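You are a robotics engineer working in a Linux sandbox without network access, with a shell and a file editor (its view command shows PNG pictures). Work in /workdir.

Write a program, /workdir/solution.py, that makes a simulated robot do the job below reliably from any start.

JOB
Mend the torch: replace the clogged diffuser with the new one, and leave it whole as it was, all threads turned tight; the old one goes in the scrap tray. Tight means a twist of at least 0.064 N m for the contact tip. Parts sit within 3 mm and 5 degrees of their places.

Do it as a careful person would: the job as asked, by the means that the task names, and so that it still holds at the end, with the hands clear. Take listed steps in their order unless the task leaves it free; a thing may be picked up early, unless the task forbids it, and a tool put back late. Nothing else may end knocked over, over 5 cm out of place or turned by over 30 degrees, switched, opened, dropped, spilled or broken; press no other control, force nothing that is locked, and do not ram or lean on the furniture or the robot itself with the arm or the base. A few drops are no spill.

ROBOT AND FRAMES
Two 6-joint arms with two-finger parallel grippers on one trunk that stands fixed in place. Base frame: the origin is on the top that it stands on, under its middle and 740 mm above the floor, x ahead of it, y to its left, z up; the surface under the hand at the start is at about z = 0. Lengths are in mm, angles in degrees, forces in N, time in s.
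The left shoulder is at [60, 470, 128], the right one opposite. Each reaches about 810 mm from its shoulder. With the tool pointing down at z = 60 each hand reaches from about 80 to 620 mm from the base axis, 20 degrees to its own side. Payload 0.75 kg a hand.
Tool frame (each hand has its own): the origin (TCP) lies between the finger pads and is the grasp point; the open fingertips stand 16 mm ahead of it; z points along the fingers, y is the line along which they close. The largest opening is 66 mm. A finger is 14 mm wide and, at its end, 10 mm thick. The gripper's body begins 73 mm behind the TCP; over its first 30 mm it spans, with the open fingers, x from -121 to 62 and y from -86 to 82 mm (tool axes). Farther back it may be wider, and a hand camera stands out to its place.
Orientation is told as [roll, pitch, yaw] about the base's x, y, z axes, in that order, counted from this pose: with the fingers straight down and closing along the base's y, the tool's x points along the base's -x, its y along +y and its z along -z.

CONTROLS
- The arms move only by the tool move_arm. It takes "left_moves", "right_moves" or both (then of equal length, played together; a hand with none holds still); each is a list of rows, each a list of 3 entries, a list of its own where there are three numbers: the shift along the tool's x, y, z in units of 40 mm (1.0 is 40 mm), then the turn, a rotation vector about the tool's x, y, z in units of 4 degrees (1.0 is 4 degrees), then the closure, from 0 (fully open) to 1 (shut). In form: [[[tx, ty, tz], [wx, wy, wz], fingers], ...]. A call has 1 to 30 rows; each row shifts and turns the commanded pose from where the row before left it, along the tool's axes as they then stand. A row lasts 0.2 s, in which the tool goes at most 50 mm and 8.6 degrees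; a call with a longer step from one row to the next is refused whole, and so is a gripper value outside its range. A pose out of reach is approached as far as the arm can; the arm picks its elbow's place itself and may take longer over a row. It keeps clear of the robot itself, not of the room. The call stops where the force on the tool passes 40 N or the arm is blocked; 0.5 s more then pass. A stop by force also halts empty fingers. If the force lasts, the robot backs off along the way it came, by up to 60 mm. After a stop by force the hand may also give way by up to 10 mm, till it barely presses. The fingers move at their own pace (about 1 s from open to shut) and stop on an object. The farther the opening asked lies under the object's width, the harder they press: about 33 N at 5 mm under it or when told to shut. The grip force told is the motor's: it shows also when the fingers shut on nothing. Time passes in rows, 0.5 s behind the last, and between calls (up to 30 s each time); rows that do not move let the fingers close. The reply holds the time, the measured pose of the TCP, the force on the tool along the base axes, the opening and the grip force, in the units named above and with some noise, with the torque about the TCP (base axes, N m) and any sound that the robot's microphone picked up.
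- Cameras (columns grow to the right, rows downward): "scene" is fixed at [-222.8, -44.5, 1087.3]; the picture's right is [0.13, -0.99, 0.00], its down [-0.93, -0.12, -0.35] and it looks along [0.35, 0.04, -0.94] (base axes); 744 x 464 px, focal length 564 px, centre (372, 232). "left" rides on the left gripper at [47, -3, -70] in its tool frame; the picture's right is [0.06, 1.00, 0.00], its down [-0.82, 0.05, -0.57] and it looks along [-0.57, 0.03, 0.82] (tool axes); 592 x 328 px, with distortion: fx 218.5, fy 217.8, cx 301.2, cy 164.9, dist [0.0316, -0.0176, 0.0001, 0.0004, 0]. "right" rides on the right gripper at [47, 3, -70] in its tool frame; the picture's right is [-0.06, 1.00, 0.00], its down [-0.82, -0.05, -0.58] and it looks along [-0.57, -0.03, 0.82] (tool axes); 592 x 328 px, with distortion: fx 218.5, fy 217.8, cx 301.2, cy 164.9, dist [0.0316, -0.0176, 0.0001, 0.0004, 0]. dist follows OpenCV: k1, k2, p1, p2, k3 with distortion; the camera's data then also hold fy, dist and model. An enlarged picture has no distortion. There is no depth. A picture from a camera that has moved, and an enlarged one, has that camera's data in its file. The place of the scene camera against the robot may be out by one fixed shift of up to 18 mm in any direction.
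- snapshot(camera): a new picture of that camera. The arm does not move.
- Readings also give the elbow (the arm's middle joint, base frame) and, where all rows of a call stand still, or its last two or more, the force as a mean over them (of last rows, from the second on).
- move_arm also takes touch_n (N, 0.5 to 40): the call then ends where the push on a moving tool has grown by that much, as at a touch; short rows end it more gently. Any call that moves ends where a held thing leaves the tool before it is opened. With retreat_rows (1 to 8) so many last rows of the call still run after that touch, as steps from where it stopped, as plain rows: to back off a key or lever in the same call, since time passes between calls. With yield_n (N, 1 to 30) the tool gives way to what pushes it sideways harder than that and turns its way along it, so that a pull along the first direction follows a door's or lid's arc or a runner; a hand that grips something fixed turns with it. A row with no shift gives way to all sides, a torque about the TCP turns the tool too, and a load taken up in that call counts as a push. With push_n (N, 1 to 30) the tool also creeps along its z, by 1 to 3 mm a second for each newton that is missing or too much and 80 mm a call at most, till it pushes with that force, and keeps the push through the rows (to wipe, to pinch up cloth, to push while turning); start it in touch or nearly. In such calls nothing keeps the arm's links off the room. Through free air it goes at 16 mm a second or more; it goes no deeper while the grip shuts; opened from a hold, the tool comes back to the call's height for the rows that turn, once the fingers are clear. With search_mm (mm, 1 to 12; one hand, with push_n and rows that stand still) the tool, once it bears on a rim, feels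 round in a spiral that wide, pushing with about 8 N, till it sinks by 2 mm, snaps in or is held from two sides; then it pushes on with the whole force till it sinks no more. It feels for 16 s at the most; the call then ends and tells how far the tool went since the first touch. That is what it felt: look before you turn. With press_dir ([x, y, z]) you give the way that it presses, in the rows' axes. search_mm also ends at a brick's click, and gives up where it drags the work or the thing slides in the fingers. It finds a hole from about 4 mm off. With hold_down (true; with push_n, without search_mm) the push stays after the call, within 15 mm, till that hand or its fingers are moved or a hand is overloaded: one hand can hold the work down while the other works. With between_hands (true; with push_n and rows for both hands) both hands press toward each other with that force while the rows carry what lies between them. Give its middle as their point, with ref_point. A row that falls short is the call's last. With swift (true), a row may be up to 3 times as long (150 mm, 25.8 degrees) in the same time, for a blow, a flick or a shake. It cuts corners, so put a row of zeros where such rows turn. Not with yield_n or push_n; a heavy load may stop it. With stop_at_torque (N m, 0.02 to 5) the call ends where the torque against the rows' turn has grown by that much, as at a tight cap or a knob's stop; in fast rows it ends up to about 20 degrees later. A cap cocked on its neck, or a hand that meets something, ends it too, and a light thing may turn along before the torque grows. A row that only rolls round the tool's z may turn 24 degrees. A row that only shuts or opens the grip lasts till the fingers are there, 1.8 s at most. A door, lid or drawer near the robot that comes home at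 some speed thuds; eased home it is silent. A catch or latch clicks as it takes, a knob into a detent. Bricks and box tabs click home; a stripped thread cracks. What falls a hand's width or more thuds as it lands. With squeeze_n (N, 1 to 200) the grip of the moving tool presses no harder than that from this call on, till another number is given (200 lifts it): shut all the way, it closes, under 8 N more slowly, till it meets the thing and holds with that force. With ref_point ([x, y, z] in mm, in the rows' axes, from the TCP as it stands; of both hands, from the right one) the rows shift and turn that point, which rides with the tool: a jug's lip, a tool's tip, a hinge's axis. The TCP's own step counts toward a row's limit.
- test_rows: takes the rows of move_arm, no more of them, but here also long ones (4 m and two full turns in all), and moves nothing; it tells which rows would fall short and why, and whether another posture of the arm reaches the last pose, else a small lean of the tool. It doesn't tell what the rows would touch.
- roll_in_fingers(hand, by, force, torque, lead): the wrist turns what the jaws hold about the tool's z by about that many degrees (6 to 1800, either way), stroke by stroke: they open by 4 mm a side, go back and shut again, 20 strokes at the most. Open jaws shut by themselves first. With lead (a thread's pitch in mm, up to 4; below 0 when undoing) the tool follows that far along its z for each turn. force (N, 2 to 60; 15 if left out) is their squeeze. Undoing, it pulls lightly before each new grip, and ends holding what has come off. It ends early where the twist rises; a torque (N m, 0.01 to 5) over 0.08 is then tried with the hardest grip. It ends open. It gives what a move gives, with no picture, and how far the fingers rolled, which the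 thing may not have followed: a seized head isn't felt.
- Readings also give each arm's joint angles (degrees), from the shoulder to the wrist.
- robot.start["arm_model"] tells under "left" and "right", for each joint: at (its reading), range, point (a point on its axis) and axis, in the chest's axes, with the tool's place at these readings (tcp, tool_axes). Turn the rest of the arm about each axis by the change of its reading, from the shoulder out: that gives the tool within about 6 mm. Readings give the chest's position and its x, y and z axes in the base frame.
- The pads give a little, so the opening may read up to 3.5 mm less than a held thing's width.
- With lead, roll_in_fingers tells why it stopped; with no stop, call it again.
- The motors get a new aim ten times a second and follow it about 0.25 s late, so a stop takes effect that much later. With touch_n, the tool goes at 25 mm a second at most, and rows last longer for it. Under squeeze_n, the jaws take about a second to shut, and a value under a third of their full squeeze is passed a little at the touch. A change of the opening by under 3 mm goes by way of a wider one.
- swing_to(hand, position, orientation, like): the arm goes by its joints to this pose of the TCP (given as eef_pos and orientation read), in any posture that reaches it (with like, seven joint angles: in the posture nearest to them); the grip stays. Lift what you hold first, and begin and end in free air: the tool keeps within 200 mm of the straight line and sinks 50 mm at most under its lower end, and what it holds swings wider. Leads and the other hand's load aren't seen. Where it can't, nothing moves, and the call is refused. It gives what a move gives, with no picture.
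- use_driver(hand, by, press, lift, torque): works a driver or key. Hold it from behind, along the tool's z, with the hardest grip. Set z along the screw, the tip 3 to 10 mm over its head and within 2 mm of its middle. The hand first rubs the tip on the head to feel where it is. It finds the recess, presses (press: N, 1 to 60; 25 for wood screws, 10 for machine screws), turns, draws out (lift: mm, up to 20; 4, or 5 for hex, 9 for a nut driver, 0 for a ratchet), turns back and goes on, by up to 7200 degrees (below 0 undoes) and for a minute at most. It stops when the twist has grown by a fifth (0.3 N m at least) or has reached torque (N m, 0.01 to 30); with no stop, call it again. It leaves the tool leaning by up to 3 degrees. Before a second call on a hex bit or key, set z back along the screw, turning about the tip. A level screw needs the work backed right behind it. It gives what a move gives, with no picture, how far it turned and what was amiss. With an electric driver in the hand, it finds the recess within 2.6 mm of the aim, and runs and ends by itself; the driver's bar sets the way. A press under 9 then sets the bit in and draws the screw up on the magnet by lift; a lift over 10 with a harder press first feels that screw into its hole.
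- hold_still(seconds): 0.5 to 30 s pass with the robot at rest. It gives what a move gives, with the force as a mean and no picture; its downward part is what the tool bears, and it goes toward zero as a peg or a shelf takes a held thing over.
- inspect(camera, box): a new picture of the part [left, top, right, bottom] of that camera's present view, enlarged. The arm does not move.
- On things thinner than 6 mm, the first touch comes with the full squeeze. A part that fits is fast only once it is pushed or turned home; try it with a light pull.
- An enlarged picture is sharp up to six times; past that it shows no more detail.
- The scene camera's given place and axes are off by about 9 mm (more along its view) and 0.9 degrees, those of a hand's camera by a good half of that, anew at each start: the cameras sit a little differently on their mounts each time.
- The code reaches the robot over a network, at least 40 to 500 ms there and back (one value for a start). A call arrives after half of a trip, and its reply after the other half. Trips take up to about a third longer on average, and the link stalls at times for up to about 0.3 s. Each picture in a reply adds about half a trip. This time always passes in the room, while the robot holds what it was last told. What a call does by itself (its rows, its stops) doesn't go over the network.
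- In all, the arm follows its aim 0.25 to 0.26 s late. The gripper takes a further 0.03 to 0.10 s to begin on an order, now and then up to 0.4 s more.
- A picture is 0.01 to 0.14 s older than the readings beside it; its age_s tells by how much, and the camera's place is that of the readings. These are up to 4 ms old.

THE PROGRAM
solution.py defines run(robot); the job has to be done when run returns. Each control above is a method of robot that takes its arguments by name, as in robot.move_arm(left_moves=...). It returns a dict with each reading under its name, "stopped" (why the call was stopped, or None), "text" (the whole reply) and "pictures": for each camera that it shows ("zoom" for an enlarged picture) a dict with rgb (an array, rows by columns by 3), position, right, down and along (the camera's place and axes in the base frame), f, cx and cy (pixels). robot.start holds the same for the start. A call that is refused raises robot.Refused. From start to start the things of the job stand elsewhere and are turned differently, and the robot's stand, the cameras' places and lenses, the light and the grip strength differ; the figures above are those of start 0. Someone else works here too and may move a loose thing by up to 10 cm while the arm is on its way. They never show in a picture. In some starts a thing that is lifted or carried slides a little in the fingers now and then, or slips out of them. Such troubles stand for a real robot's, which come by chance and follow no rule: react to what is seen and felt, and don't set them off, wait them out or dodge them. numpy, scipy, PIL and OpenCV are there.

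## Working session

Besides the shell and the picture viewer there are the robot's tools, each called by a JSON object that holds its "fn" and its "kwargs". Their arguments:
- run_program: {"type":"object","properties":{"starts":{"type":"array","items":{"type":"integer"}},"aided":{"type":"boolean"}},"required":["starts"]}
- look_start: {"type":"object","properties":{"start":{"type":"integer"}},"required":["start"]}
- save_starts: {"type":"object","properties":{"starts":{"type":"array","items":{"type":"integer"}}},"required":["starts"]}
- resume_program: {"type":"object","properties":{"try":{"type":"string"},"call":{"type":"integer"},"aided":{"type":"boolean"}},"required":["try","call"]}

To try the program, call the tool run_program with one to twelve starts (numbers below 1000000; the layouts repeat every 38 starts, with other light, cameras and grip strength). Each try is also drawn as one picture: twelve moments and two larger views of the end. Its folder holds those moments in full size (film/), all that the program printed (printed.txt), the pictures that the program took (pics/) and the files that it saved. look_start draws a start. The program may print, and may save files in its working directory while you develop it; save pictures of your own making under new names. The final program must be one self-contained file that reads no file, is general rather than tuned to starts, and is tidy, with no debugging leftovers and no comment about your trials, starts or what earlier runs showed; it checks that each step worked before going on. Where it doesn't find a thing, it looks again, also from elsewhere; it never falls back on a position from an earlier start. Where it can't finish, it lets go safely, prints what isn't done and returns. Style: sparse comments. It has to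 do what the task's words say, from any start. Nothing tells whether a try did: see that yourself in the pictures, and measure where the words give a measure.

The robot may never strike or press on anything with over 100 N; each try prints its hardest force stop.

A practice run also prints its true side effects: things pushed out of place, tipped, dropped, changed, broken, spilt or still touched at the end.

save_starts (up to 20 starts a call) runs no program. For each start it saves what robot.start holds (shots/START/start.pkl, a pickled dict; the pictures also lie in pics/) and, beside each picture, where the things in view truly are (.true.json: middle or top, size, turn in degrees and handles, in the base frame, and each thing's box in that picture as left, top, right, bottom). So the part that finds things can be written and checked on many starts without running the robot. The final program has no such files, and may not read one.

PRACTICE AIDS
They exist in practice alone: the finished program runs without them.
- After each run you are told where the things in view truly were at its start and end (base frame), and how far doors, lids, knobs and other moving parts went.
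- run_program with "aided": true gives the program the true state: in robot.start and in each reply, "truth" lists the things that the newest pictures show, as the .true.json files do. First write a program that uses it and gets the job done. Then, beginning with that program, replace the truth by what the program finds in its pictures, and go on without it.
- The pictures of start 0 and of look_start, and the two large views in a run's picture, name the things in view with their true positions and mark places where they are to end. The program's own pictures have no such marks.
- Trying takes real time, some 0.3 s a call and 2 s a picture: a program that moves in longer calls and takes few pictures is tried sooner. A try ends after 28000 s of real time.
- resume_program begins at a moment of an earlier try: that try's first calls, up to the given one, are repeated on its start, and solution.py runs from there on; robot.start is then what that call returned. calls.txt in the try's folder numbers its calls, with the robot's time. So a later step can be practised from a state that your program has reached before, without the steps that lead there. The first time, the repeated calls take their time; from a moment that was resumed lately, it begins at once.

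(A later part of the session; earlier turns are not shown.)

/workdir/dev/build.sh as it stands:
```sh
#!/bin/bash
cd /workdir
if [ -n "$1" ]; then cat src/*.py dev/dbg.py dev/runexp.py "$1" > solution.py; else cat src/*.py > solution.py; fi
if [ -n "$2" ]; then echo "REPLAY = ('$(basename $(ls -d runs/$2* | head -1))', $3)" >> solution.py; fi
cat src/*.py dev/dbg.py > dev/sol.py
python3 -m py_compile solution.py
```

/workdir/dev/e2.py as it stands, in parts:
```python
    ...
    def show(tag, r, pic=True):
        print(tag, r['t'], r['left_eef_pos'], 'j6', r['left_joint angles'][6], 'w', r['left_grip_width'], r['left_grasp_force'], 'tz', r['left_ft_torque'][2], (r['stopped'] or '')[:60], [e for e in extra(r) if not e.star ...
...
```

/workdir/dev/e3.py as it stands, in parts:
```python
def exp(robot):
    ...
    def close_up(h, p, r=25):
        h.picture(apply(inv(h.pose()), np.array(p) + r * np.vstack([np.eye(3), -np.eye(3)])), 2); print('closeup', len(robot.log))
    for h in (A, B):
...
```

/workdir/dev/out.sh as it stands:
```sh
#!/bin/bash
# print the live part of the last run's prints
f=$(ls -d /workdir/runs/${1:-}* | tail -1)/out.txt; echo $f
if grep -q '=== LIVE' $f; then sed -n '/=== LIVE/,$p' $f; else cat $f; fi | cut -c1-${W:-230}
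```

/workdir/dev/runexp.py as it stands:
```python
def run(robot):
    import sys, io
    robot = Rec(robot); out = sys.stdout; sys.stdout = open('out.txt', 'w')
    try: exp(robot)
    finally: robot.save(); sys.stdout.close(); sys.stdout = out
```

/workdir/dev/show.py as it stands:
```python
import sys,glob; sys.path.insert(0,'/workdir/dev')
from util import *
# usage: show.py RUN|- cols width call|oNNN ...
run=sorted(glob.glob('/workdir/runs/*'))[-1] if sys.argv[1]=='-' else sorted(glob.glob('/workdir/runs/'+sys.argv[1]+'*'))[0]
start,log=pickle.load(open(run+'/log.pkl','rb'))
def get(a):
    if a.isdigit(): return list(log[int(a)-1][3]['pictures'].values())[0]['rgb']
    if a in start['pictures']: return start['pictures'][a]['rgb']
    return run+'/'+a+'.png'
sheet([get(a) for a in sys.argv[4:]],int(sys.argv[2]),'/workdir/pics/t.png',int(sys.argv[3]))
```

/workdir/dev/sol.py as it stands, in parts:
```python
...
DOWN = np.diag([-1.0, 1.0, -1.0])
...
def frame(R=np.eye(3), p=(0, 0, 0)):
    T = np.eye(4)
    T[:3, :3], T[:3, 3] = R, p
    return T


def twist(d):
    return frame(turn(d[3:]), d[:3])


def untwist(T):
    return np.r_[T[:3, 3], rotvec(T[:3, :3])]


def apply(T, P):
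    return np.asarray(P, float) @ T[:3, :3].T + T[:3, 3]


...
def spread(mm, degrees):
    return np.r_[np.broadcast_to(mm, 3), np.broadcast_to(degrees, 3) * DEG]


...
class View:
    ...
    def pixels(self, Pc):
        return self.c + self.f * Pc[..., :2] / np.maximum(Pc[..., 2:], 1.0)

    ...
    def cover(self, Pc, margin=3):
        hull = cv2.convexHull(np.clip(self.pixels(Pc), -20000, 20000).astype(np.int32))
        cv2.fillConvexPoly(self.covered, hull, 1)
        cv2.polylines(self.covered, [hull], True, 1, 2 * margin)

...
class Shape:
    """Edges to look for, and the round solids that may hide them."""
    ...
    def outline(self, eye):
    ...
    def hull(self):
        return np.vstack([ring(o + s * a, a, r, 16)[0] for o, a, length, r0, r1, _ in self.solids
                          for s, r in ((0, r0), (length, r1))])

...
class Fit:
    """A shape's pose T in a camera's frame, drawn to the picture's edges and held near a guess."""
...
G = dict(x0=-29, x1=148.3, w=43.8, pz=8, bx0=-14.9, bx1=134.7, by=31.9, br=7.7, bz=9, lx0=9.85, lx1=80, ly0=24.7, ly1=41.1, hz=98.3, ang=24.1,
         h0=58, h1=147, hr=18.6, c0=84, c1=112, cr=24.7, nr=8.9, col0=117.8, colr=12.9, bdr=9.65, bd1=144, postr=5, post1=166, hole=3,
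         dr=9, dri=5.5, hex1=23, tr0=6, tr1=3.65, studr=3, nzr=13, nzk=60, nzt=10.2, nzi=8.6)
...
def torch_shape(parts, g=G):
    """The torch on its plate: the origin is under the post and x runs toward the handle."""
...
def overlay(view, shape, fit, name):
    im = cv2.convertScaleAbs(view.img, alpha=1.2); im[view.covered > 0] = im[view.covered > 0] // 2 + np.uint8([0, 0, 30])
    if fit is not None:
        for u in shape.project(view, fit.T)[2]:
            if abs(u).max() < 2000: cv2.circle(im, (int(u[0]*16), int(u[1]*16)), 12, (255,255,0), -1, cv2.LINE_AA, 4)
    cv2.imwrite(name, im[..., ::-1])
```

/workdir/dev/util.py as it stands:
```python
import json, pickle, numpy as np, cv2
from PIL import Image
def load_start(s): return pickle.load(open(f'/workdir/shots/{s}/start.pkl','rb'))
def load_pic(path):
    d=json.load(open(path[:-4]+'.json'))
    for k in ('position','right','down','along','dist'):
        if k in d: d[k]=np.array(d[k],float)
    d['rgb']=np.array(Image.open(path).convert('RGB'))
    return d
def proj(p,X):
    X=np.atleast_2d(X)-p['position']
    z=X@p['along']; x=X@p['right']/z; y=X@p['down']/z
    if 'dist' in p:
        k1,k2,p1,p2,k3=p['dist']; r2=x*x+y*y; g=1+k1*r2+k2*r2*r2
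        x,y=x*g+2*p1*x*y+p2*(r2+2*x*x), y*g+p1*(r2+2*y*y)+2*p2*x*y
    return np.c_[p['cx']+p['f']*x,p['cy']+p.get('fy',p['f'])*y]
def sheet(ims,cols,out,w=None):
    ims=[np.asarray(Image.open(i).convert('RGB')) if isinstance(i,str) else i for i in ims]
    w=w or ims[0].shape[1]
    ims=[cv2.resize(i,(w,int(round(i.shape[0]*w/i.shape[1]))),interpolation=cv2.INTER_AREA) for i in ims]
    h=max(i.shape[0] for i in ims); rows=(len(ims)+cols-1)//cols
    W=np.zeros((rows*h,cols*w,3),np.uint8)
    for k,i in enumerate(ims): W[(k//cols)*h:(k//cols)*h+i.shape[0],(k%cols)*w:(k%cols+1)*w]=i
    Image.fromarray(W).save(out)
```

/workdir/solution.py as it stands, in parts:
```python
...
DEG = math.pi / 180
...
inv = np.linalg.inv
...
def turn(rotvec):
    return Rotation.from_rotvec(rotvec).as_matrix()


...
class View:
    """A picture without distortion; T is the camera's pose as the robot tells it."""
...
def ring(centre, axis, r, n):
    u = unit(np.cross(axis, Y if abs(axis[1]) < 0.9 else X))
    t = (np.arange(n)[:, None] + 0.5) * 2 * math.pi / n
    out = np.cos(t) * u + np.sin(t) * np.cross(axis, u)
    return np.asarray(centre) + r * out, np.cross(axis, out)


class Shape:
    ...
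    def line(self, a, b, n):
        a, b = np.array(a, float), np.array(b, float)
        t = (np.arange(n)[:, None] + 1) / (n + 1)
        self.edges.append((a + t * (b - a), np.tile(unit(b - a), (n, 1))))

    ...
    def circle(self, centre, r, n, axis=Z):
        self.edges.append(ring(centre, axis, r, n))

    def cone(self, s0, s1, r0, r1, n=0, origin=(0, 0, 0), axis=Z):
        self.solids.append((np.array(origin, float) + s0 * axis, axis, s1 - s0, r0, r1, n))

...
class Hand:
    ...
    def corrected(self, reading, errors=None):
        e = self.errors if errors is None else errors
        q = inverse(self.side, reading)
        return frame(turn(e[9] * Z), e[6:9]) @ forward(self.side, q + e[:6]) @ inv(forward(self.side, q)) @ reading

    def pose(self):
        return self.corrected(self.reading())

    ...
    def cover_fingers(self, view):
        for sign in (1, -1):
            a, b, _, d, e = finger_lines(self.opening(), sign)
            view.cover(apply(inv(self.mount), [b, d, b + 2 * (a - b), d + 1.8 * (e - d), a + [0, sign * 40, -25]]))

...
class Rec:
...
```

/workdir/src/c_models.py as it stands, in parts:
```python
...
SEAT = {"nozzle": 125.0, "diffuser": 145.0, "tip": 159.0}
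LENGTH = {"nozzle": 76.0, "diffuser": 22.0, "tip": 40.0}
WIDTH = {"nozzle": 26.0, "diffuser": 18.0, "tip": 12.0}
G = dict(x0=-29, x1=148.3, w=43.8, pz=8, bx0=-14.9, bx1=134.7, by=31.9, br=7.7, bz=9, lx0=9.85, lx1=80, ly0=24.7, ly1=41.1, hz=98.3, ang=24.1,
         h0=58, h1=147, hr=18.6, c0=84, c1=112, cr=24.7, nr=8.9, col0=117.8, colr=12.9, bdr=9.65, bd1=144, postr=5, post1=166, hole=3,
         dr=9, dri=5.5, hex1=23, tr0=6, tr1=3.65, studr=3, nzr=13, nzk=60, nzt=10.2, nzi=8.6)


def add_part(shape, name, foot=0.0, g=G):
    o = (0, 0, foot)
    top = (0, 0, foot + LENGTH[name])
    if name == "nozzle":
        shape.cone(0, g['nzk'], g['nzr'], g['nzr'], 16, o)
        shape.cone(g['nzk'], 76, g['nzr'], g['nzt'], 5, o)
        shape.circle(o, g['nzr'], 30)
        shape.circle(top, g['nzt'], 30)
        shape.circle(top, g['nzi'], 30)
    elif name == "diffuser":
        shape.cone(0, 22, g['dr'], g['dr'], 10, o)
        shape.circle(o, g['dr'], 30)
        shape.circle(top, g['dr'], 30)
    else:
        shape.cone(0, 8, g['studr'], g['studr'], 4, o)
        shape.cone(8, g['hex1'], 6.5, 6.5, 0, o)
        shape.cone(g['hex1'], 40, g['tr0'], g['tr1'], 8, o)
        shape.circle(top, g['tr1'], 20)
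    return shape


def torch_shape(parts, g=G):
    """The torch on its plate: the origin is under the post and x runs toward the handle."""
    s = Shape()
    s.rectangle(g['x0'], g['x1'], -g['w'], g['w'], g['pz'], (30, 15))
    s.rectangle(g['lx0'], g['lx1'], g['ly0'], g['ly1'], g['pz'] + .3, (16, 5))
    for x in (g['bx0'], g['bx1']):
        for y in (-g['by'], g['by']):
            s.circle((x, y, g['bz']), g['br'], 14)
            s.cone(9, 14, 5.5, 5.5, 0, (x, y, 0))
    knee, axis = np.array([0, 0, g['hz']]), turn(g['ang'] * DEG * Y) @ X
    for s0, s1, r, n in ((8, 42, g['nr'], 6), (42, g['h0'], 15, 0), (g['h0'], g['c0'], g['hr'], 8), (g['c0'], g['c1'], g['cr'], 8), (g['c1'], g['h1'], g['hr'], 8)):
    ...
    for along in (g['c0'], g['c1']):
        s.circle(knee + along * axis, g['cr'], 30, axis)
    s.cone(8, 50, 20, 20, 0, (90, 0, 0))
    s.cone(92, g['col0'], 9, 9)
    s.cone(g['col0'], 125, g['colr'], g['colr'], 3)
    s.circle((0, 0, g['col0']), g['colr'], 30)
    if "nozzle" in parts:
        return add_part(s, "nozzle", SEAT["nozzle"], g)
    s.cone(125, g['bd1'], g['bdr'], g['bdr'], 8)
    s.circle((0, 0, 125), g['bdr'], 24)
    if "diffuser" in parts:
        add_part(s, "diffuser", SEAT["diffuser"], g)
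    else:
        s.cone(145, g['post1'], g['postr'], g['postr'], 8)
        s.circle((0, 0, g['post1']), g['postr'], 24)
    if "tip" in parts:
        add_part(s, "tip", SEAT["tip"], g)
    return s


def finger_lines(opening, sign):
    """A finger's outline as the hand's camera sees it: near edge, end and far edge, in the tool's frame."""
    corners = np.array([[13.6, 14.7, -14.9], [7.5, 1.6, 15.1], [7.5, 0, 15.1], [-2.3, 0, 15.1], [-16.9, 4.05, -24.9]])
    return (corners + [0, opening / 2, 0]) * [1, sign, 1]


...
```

{"fn": "resume_program", "kwargs": {"try": "015_start0", "call": 39, "aided": true}}

```text
start 0: the program ran to its end; ended at 251 s after 167 calls; force stops 0; side effects: contact tip is still touched; picture: runs/016_start0/film.png
truly, at the start (base frame, mm): new diffuser middle [74.0, -202.0, 11.0], turned 156.0 degrees; contact tip middle [145.0, -10.0, 179.0], turned -90.0 degrees; steel gas nozzle middle [145.0, -10.0, 163.0], turned -90.0 degrees; scrap tray top [165.0, -270.0, 4.0], turned -90.0 degrees; scrap tray middle [165.0, -270.0, 15.0], turned -90.0 degrees; leaflet middle [426.0, -57.0, 133.0], turned -78.0 degrees; tip block middle [165.0, -140.0, 8.0], turned -90.0 degrees
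truly, at the end (base frame, mm): new diffuser middle [74.0, -202.0, 11.0], turned 156.0 degrees; steel gas nozzle middle [153.0, 225.0, 38.0], turned -80.0 degrees; clogged diffuser middle [166.0, -264.0, 15.0], turned -108.0 degrees; scrap tray top [165.0, -270.0, 4.0], turned -90.0 degrees; tip block middle [165.0, -140.0, 8.0], turned -90.0 degrees; leaflet middle [426.0, -57.0, 133.0], turned -78.0 degrees; scrap tray middle [165.0, -270.0, 15.0], turned -90.0 degrees
```

```bash
cd /workdir && W=190 dev/out.sh
```

```text
/workdir/runs/016_start0/out.txt
=== LIVE
  sight True 0.95 231 [-0.11  0.    0.02] [('new', [74.0, -202.0, 11.0], 0, 156.0), ('con', [145.0, -10.0, 179.0], 0, -90.0), ('clo', [145.0, -10.0, 156.0], 0, -90.0)]
#39 above t 57.4 [144.82  -9.52 230.36] tilt [ 0.33 -0.03] yaw -79.5 sup -1.4 tz 0.06 w 24.1 0.0 
  sight True 0.87 262 [-0.47 -0.46 -0.02] [('new', [74.0, -202.0, 11.0], 0, 156.0), ('con', [145.0, -10.0, 179.0], 0, -90.0), ('clo', [145.0, -10.0, 156.0], 0, -90.0)]
#46 pulled 0.3 t 67.7 [142.53 -10.82 188.61] tilt [-0.49  0.88] yaw -20.8 sup -21.9 tz -0.01 w 11.2 32.8 
#60 pulled 0.1 t 82.4 [143.32 -11.23 187.  ] tilt [-0.26  1.41] yaw -20.0 sup -15.8 tz -0.01 w 11.7 33.0 
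#76 pulled 0.3 t 98.8 [142.33 -10.96 193.65] tilt [-0.31  1.01] yaw -20.2 sup -18.6 tz 0.02 w 11.3 33.0 
#88 pulled 0.1 t 112.8 [142.34 -10.65 191.18] tilt [-0.24  1.2 ] yaw -20.5 sup -15.4 tz -0.01 w 11.3 33.2 
#94 pulled 0.2 t 121.3 [142.23 -10.73 189.34] tilt [-0.41  1.06] yaw -20.6 sup -14.2 tz -0.02 w 11.3 33.3 
#107 pulled 0.2 t 135.2 [141.75 -10.54 190.06] tilt [-0.22  0.99] yaw -20.8 sup -27.8 tz -0.06 w 11.3 33.1 
#113 pulled 0.2 t 143.9 [141.45 -10.45 191.97] tilt [-0.28  1.12] yaw -20.8 sup -17.1 tz 0.0 w 11.4 32.4 
#119 pulled 0.3 t 152.7 [142.63 -10.95 192.06] tilt [-0.23  0.99] yaw -20.7 sup -27.7 tz 0.02 w 11.5 33.0 
#134 pulled 0.2 t 168.3 [142.63 -10.95 192.06] tilt [-0.22  0.96] yaw -20.0 sup -15.7 tz 0.01 w 11.5 33.0 
#141 pulled 0.3 t 177.9 [143.41 -11.46 190.63] tilt [-0.23  1.53] yaw -20.6 sup -17.7 tz 0.02 w 11.5 33.2 
#152 pulled 0.2 t 190.3 [141.45 -10.35 193.01] tilt [-0.33  0.71] yaw -20.6 sup -27.6 tz 0.01 w 11.4 32.6 
#165 pulled 11.9 t 204.2 [143.62 -10.59 202.58] tilt [-0.2  0.2] yaw -20.0 sup -1.7 tz -0.03 w 11.5 32.9 
  sight True 0.94 208 [ 0.12  0.8  -0.04] [('new', [74.0, -202.0, 11.0], 0, 156.0), ('con', [146.0, -11.0, 231.0], 0, -139.0), ('clo', [145.0, -10.0, 156.0], 0, -90.0)]
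closeup 169
  sight True 0.88 327 [-0.2  -0.59  1.16] [('new', [74.0, -202.0, 11.0], 0, 156.0), ('con', [146.0, -11.0, 231.0], 0, -139.0), ('clo', [145.0, -10.0, 156.0], 0, -90.0)]
closeup 172
closeup 175
  sight True 0.97 320 [-0.51 -1.54  0.52] [('new', [74.0, -202.0, 11.0], 0, 156.0), ('con', [178.0, 237.0, 244.0], 1, -141.0), ('clo', [145.0, -10.0, 156.0], 0, -90.0)]
  sight True 0.96 298 [0.19 0.05 0.38] [('new', [74.0, -202.0, 11.0], 0, 156.0), ('con', [178.0, 237.0, 244.0], 1, -141.0), ('clo', [145.0, -10.0, 156.0], 0, -90.0)]
closeup 181
  sight True 0.94 267 [ 0.01 -0.17  0.36] [('new', [74.0, -202.0, 11.0], 0, 156.0), ('con', [178.0, 237.0, 244.0], 1, -141.0), ('clo', [145.0, -10.0, 156.0], 0, -90.0)]
#183 at t 223.7 [145.14 -10.84 167.12] tilt [ 0.13 -0.1 ] yaw 79.5 sup 0.5 tz -0.01 w 36.0 0.1 
#184 shut t 225.5 [145.83 -11.04 167.31] tilt [ 0.14 -0.01] yaw 79.6 sup 0.2 tz 0.03 w 17.0 18.9 
#185 up t 228.3 [144.57 -11.31 221.49] tilt [0.24 0.49] yaw 79.3 sup -2.3 tz 0.01 w 17.0 19.7 
  sight True 0.95 201 [-0.42 -0.59 -0.28] [('new', [74.0, -202.0, 11.0], 0, 156.0), ('con', [178.0, 237.0, 244.0], 1, -141.0), ('clo', [144.0, -10.0, 210.0], 1, -92.0)]
closeup 187
closeup 189
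#195 touch t 239.1 [ 166.85 -265.52   30.93] tilt [0.23 0.59] yaw 62.2 sup 3.8 tz -0.01 w 17.0 19.1 
[('new', [74.0, -202.0, 11.0], 0, 156.0), ('con', [178.0, 238.0, 244.0], 1, -140.0), ('ste', [153.0, 225.0, 38.0], 0, -80.0), ('clo', [166.0, -264.0, 15.0], 0, -108.0)]
  sight True 0.91 231 [ 0.88  2.77 -2.91] [('new', [74.0, -202.0, 11.0], 0, 156.0), ('con', [178.0, 238.0, 244.0], 1, -140.0), ('clo', [166.0, -264.0, 15.0], 0, -108.0)]
closeup 201
  sight True 0.92 278 [ 0.09 -2.61  1.86] [('new', [74.0, -202.0, 11.0], 0, 156.0), ('con', [178.0, 238.0, 244.0], 1, -140.0), ('clo', [166.0, -264.0, 15.0], 0, -108.0)]
closeup 204
closeup 206
#206 end t 251.2 [144.23  24.25 203.57] tilt [-0.13 -0.08] yaw 79.6 sup -1.3 tz -0.01 w 36.2 0.0 
```

```bash
cd /workdir && python3 dev/show.py - 3 620 169 172 175 181 187 189 201 204 206
```

```text
(no output)
```

View /workdir/pics/t.png

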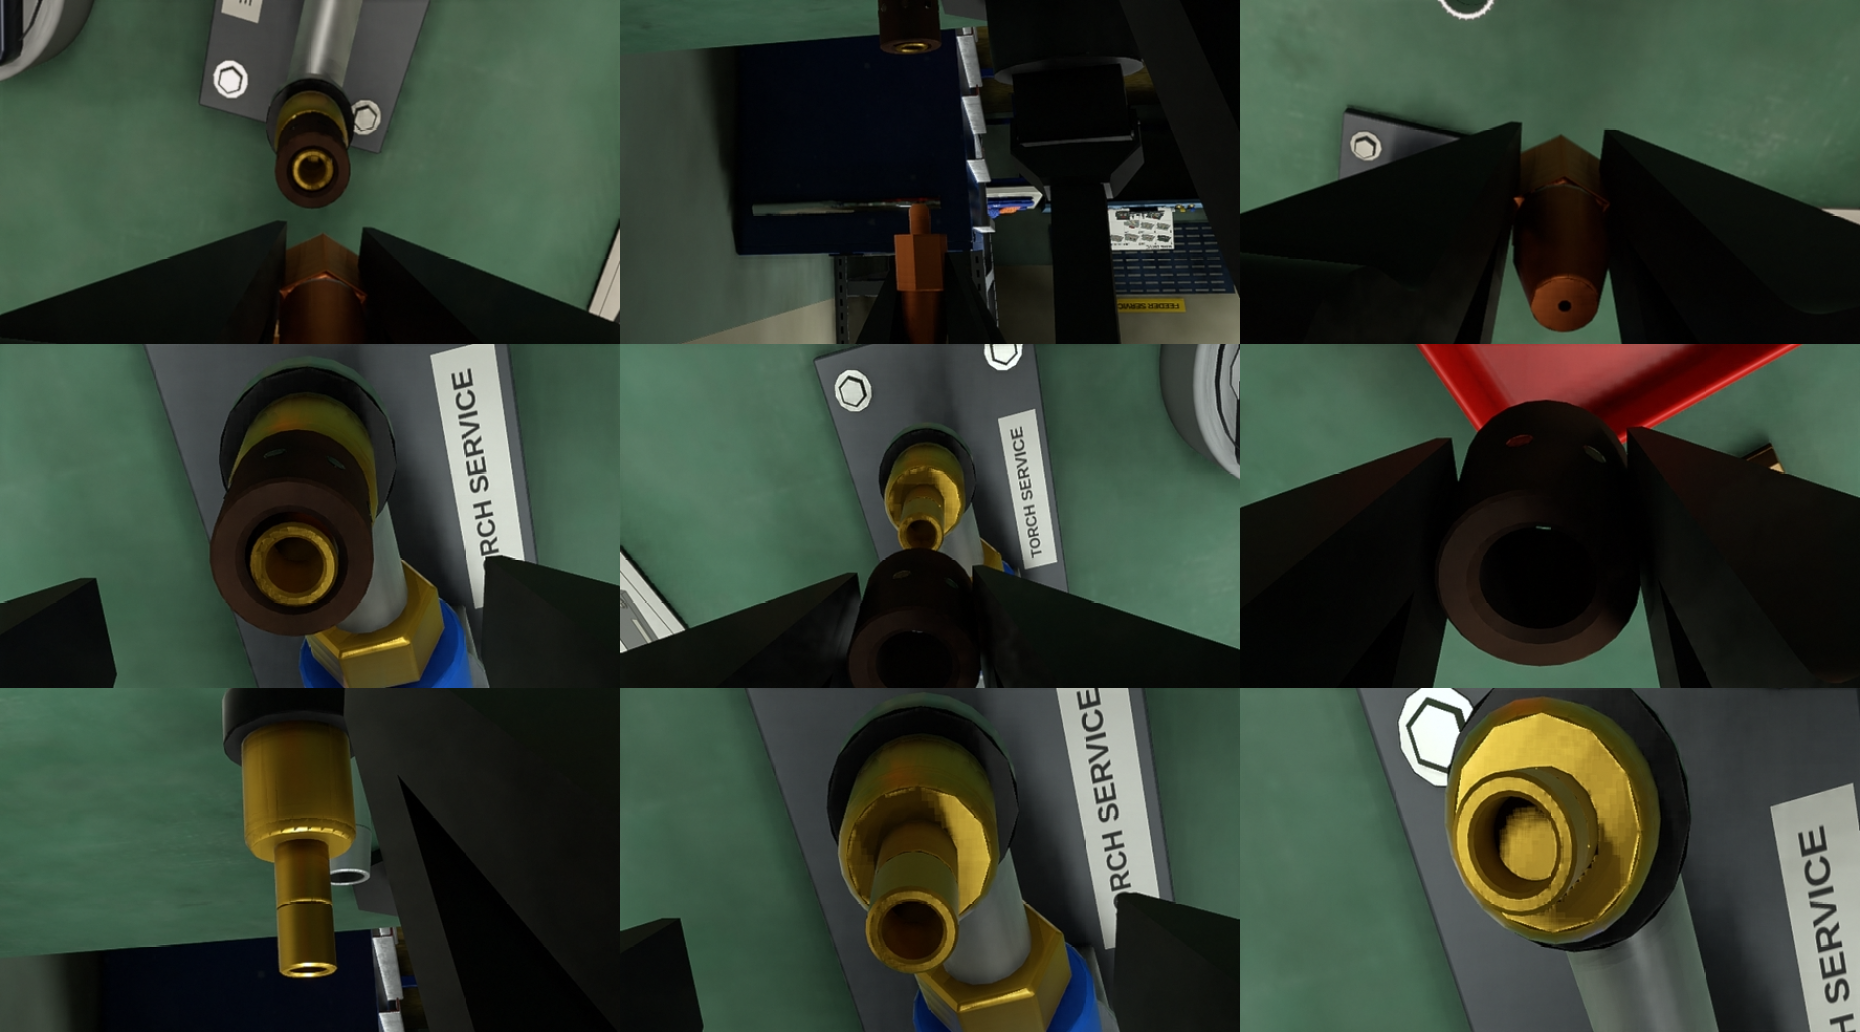

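```bash
cd /workdir && python3 - <<'EOF'
p='src/c_models.py'; s=open(p).read()
a=s.index('G = dict('); b=s.index('def torch_shape')
s=s[:a]+'''G = dict(x0=-29, x1=148.3, w=43.8, pz=8, bx0=-14.9, bx1=134.7, by=31.9, br=7.7, bz=9, lx0=9.85, lx1=80, ly0=24.7, ly1=41.1, hz=98.3, ang=24.1,
         h0=58, h1=147, hr=18.6, c0=84, c1=112, cr=24.7, nr=8.9, col0=117.8, colr=12.9, bdr=9.65, bd1=143.5, bdt=8.5, postr=4.5, post1=167, hole=3.2,
         dr=9, dri=5.9, hex0=8, hex1=22, hexr=6.93, tr0=5.9, tk=30, tr1=3.65, studr=2.5, nzr=13, nzk=60, nzt=10.2, nzi=8.6)


def add_part(shape, name, foot=0.0, g=G, held=False):
    o = np.array([0, 0, foot])
    top = o + LENGTH[name] * Z
    if name == "nozzle":
        shape.cone(0, g['nzk'], g['nzr'], g['nzr'], 16, o)
        shape.cone(g['nzk'], 76, g['nzr'], g['nzt'], 5, o)
        shape.circle(o, g['nzr'], 40)
        shape.circle(top, g['nzt'], 30)
        shape.circle(top, g['nzi'], 30)
    elif name == "diffuser":
        shape.cone(0, 22, g['dr'], g['dr'], 10, o)
        shape.circle(o, g['dr'], 30)
        shape.circle(top, g['dr'], 30)
        shape.circle(top, g['dri'], 20)
    else:
        shape.cone(0, g['hex0'], g['studr'], g['studr'], 4, o)
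        shape.cone(g['hex0'], g['hex1'], 6.0, 6.0, 0, o)
        shape.cone(g['hex1'], g['tk'], g['tr0'], g['tr0'], 5, o)
        shape.cone(g['tk'], 40, g['tr0'], g['tr1'], 6, o)
        shape.circle(top, g['tr1'], 24)
        if held:
            corners = ring(o, Z, g['hexr'], 6)[0] @ turn(30 * DEG * Z)
            corners = o + g['hexr'] * np.array([[math.cos(a), math.sin(a), 0] for a in np.arange(7) * 60 * DEG])
            for a, b in zip(corners, corners[1:]):
                for z in (g['hex0'], g['hex1']):
                    shape.line(a + z * Z, b + z * Z, 6)
                shape.line(a + g['hex0'] * Z, a + g['hex1'] * Z, 6)
    return shape


'''+s[b:]
s=s.replace("            corners = ring(o, Z, g['hexr'], 6)[0] @ turn(30 * DEG * Z)\n","")
a=s.index("    s.cone(125, g['bd1']"); b=s.index('def finger_lines')
s=s[:a]+'''    s.cone(125, g['bd1'], g['bdr'], g['bdr'], 8)
    s.circle((0, 0, 125), g['bdr'], 24)
    if "diffuser" in parts:
        add_part(s, "diffuser", SEAT["diffuser"], g)
    else:
        s.circle((0, 0, 145), g['bdt'], 24)
        s.cone(145, g['post1'], g['postr'], g['postr'], 8)
    if "tip" in parts:
        return add_part(s, "tip", SEAT["tip"], g)
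    s.circle((0, 0, g['post1']), g['postr'], 24)
    s.circle((0, 0, g['post1']), g['hole'], 20)
    return s


'''+s[b:]
open(p,'w').write(s)
p='dev/e3.py'; s=open(p).read()
s=s.replace("print('closeup', len(robot.log))","print('closeup', len(robot.log)); v = View(list(robot.last['pictures'].values())[0]); h.cover_fingers(v); robot.items.append((len(robot.log), v, h.corrected(v.T @ inv(h.told_mount)) @ h.mount, place, set(parts), {k.held: k.pose() @ k.grip for k in (A, B) if k.held}, h.held, h.mount, h.grip))")
open(p,'w').write(s)
EOF
cat > dev/offline.py <<'EOF'
import sys, os, glob, types
def offline(run, n=10**6, path='/workdir/solution.py', fn='exp'):
    d = sorted(glob.glob('/workdir/runs/' + run + '*'))[0]
    m = types.ModuleType('m'); sys.modules['m'] = m; exec(compile(open(path).read(), path, 'exec'), m.__dict__)
    m.REPLAY = (os.path.basename(d), n)
    class End(BaseException): pass
    class Fake:
        start = None
        class Refused(Exception): pass
        def __getattr__(s, k): raise End()
    os.makedirs('/workdir/tmp', exist_ok=True); os.chdir('/workdir/tmp')
    r = m.Rec(Fake())
    try: getattr(m, fn)(r)
    except End: print('(log ended)')
    return m, r
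if __name__ == '__main__': offline(sys.argv[1], int(sys.argv[2]) if len(sys.argv) > 2 else 10**6)
EOF
cp runs/016_start0/solution.py tmp_sol.py 2>/dev/null; python3 - <<'EOF'
import sys,io,contextlib; sys.path.insert(0,'/workdir/dev')
from offline import *
s=open('/workdir/runs/016_start0/solution.py').read()
s=s.replace("print('closeup', len(robot.log))","print('closeup', len(robot.log)); v = View(list(robot.last['pictures'].values())[0]); h.cover_fingers(v); robot.items.append((len(robot.log), list(robot.last['pictures'].values())[0], v.covered, h.corrected(v.T @ inv(h.told_mount)) @ h.mount, place, set(parts), {k.held: k.pose() @ k.grip for k in (A, B) if k.held}, h.held, h.mount, h.grip))")
open('/workdir/tmp_sol.py','w').write(s)
with contextlib.redirect_stdout(io.StringIO()): m,r=offline('016',path='/workdir/tmp_sol.py')
import pickle; pickle.dump(r.items,open('/workdir/dev/close16.pkl','wb')); print([(i[0],i[5],i[7]) for i in r.items])
EOF
rm /workdir/tmp_sol.py; dev/build.sh dev/e3.py
```

```text
[(22, {'diffuser', 'tip'}, 'nozzle'), (35, {'diffuser', 'tip'}, None), (169, {'diffuser'}, 'tip'), (172, {'diffuser'}, None), (175, {'diffuser'}, 'tip'), (181, {'diffuser'}, None), (187, set(), 'diffuser'), (189, set(), 'diffuser'), (201, set(), None), (204, set(), None), (206, set(), None)]
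```

```bash
cd /workdir && cat > dev/geo.py <<'EOF'
import sys; sys.path.insert(0,'/workdir/dev')
from sol import *
from util import sheet
items = pickle.load(open('/workdir/dev/close16.pkl','rb'))
obs = []
for n, pic, cov, cam, place, parts, helds, held, mount, grip in items:
    v = View(pic); v.covered = cov.copy()
    if held: v.cover(apply(inv(mount) @ grip, add_part(Shape(), held).hull()), 6)
    if n in (35,169,181,187,201,204,206): obs.append([n, v, lambda g, p=parts: torch_shape(p, g), inv(cam) @ place, spread(2, 1)])
    v = View(pic); v.covered = cov.copy()
    if n in (22,175,189,187): obs.append([n, v, lambda g, h=held: add_part(Shape(), h, 0, g, True), inv(mount) @ frame(DOWN, [0,0,grip[2,3]]), spread([2,1,4], [1,2,2])])
    if n == 172:
        obs.append([n, v, lambda g: add_part(Shape(), 'tip', 0, g, True), inv(cam) @ frame(turn(-80*DEG*Z), helds['tip'][:3,3]), spread(4, [2,2,5])])
names = 'col0 colr bdr bd1 bdt postr post1 hole dr dri hex0 hex1 hexr tr0 tk tr1 studr nzt nzi nzk'.split()
g = dict(G)
for o in obs: o.append(o[3])
for it in range(5):
    rows = []; N = len(names); A = np.diag(np.full(N, 1/0.5**2)); b = -np.array([g[k]-G[k] for k in names])/0.5**2
    for o in obs:
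        n, v, mk, T0, doubt, T = o
        f = Fit(v, mk(g), T, doubt, (12,9,6,4,3,2,1.5) if it == 0 else (4,3,2,1.5), T0); o[5] = f.T
        if it == 4: print(n, '%.2f' % f.match, f.count, untwist(inv(T0) @ f.T) / spread(1,1)); overlay(v, mk(g), f, '/workdir/tmp/g%d.png' % len([1 for p in obs[:[id(x) for x in obs].index(id(o))]]))
        def res(g, T):
            P = mk(g).outline(inv(T)[:3,3])[0][f.index]
            return ((v.pixels(apply(T, P)) - f.found) * f.normal).sum(1)
        r0 = res(g, f.T); w = f.weight
        Jg = np.column_stack([(res({**g, k: g[k]+.01}, f.T) - r0)/.01 for k in names])
        Jp = np.column_stack([(res(g, f.T @ twist(d*1e-4)) - r0)/1e-4 for d in np.eye(6)])
        C = inv(Jp.T @ (Jp*w[:,None]) + np.diag(1/doubt**2)); B = Jg.T @ (Jp*w[:,None])
        A += Jg.T @ (Jg*w[:,None]) - B @ C @ B.T; b -= Jg.T @ (w*r0) - B @ C @ (Jp.T @ (w*r0) + untwist(inv(T0) @ f.T)/doubt**2)
    d = np.linalg.solve(A, b)
    for k, x in zip(names, d): g[k] += x
print({k: '%.2f+-%.2f' % (g[k], s) for k, s in zip(names, np.sqrt(np.diag(inv(A))))})
sheet(['/workdir/tmp/g%d.png' % i for i in range(len(obs))], 3, '/workdir/pics/t.png', 640)
EOF
python3 dev/geo.py
```

```text
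22 1.00 76 [ 1.31 -0.02  0.1  -0.15  0.08 -0.  ]
35 0.90 134 [ 0.75 -0.41 -0.21 -0.17 -0.86  0.  ]
169 0.97 198 [ 0.17  0.09  0.83 -0.03 -0.02  0.1 ]
172 0.86 107 [ 0.62  0.49  0.02 -0.2  -0.62  0.04]
175 0.95 73 [ 2.83  0.14  0.06  0.08 -1.22 -0.1 ]
181 0.95 203 [ 2.06 -0.01  0.65 -0.08 -0.9   0.03]
187 1.00 213 [-0.2  -0.    1.22 -0.17 -0.14 -0.07]
187 0.89 38 [-0.06  0.02  1.78 -0.16 -0.24  0.  ]
189 0.70 64 [ 0.67 -0.22 -0.79 -0.46  0.69  0.  ]
201 0.93 114 [ 0.04 -0.23 -0.14 -0.09  0.11 -0.  ]
204 0.98 193 [ 0.49 -0.14  0.8  -0.09 -0.26  0.08]
206 0.96 158 [ 0.91 -0.07  0.44 -0.13 -0.02  0.13]
{'col0': '117.15+-0.35', 'colr': '12.80+-0.05', 'bdr': '9.66+-0.03', 'bd1': '143.50+-0.50', 'bdt': '8.36+-0.04', 'postr': '4.63+-0.02', 'post1': '166.64+-0.14', 'hole': '3.31+-0.03', 'dr': '8.82+-0.04', 'dri': '5.97+-0.06', 'hex0': '8.08+-0.35', 'hex1': '22.21+-0.30', 'hexr': '7.12+-0.14', 'tr0': '6.00+-0.09', 'tk': '29.89+-0.40', 'tr1': '3.75+-0.09', 'studr': '2.77+-0.18', 'nzt': '10.23+-0.19', 'nzi': '8.42+-0.15', 'nzk': '59.92+-0.49'}
```

View /workdir/pics/t.png

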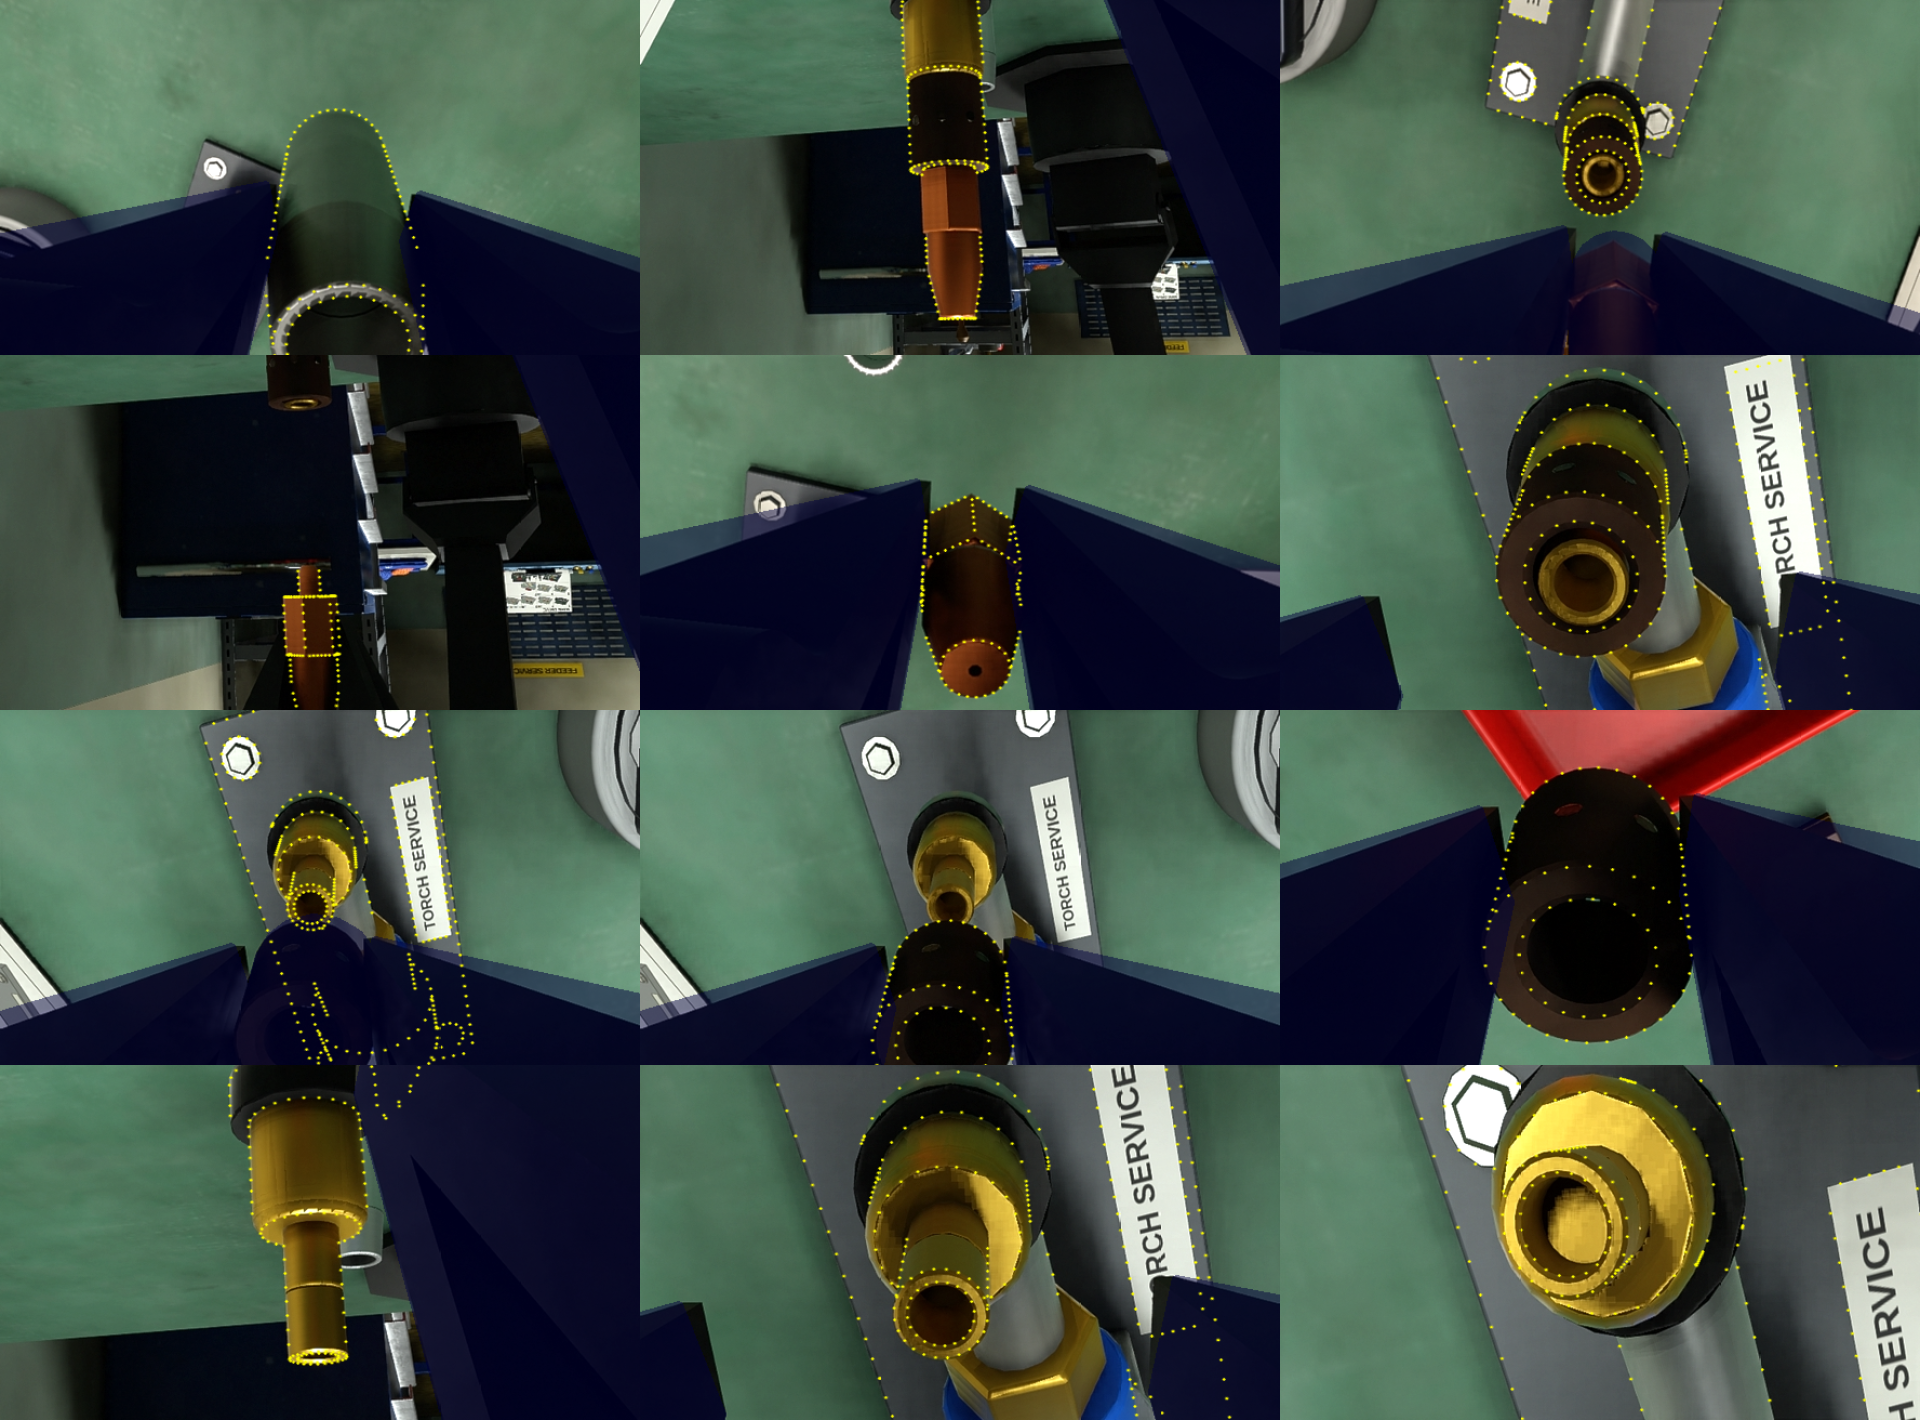

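```bash
cd /workdir && sed -i "s/col0=117.8, colr=12.9, bdr=9.65, bd1=143.5, bdt=8.5, postr=4.5, post1=167, hole=3.2/col0=117.3, colr=12.85, bdr=9.65, bd1=143.5, bdt=8.4, postr=4.63, post1=166.7, hole=3.3/; s/dr=9, dri=5.9, hex0=8, hex1=22, hexr=6.93, tr0=5.9, tk=30, tr1=3.65, studr=2.5, nzr=13, nzk=60, nzt=10.2, nzi=8.6/dr=8.9, dri=6.0, hex0=8, hex1=22.2, hexr=7.0, tr0=6.0, tk=30, tr1=3.7, studr=2.8, nzr=13, nzk=60, nzt=10.2, nzi=8.5/" src/c_models.py
python3 - <<'EOF'
import sys; sys.path.insert(0,'dev')
from util import *
sheet([load_start(s)['pictures']['scene']['rgb'] for s in (1,4,7,10,11,14,15,16,24,26,28,31)],3,'pics/t.png',640)
EOF
```

```text
(no output)
```

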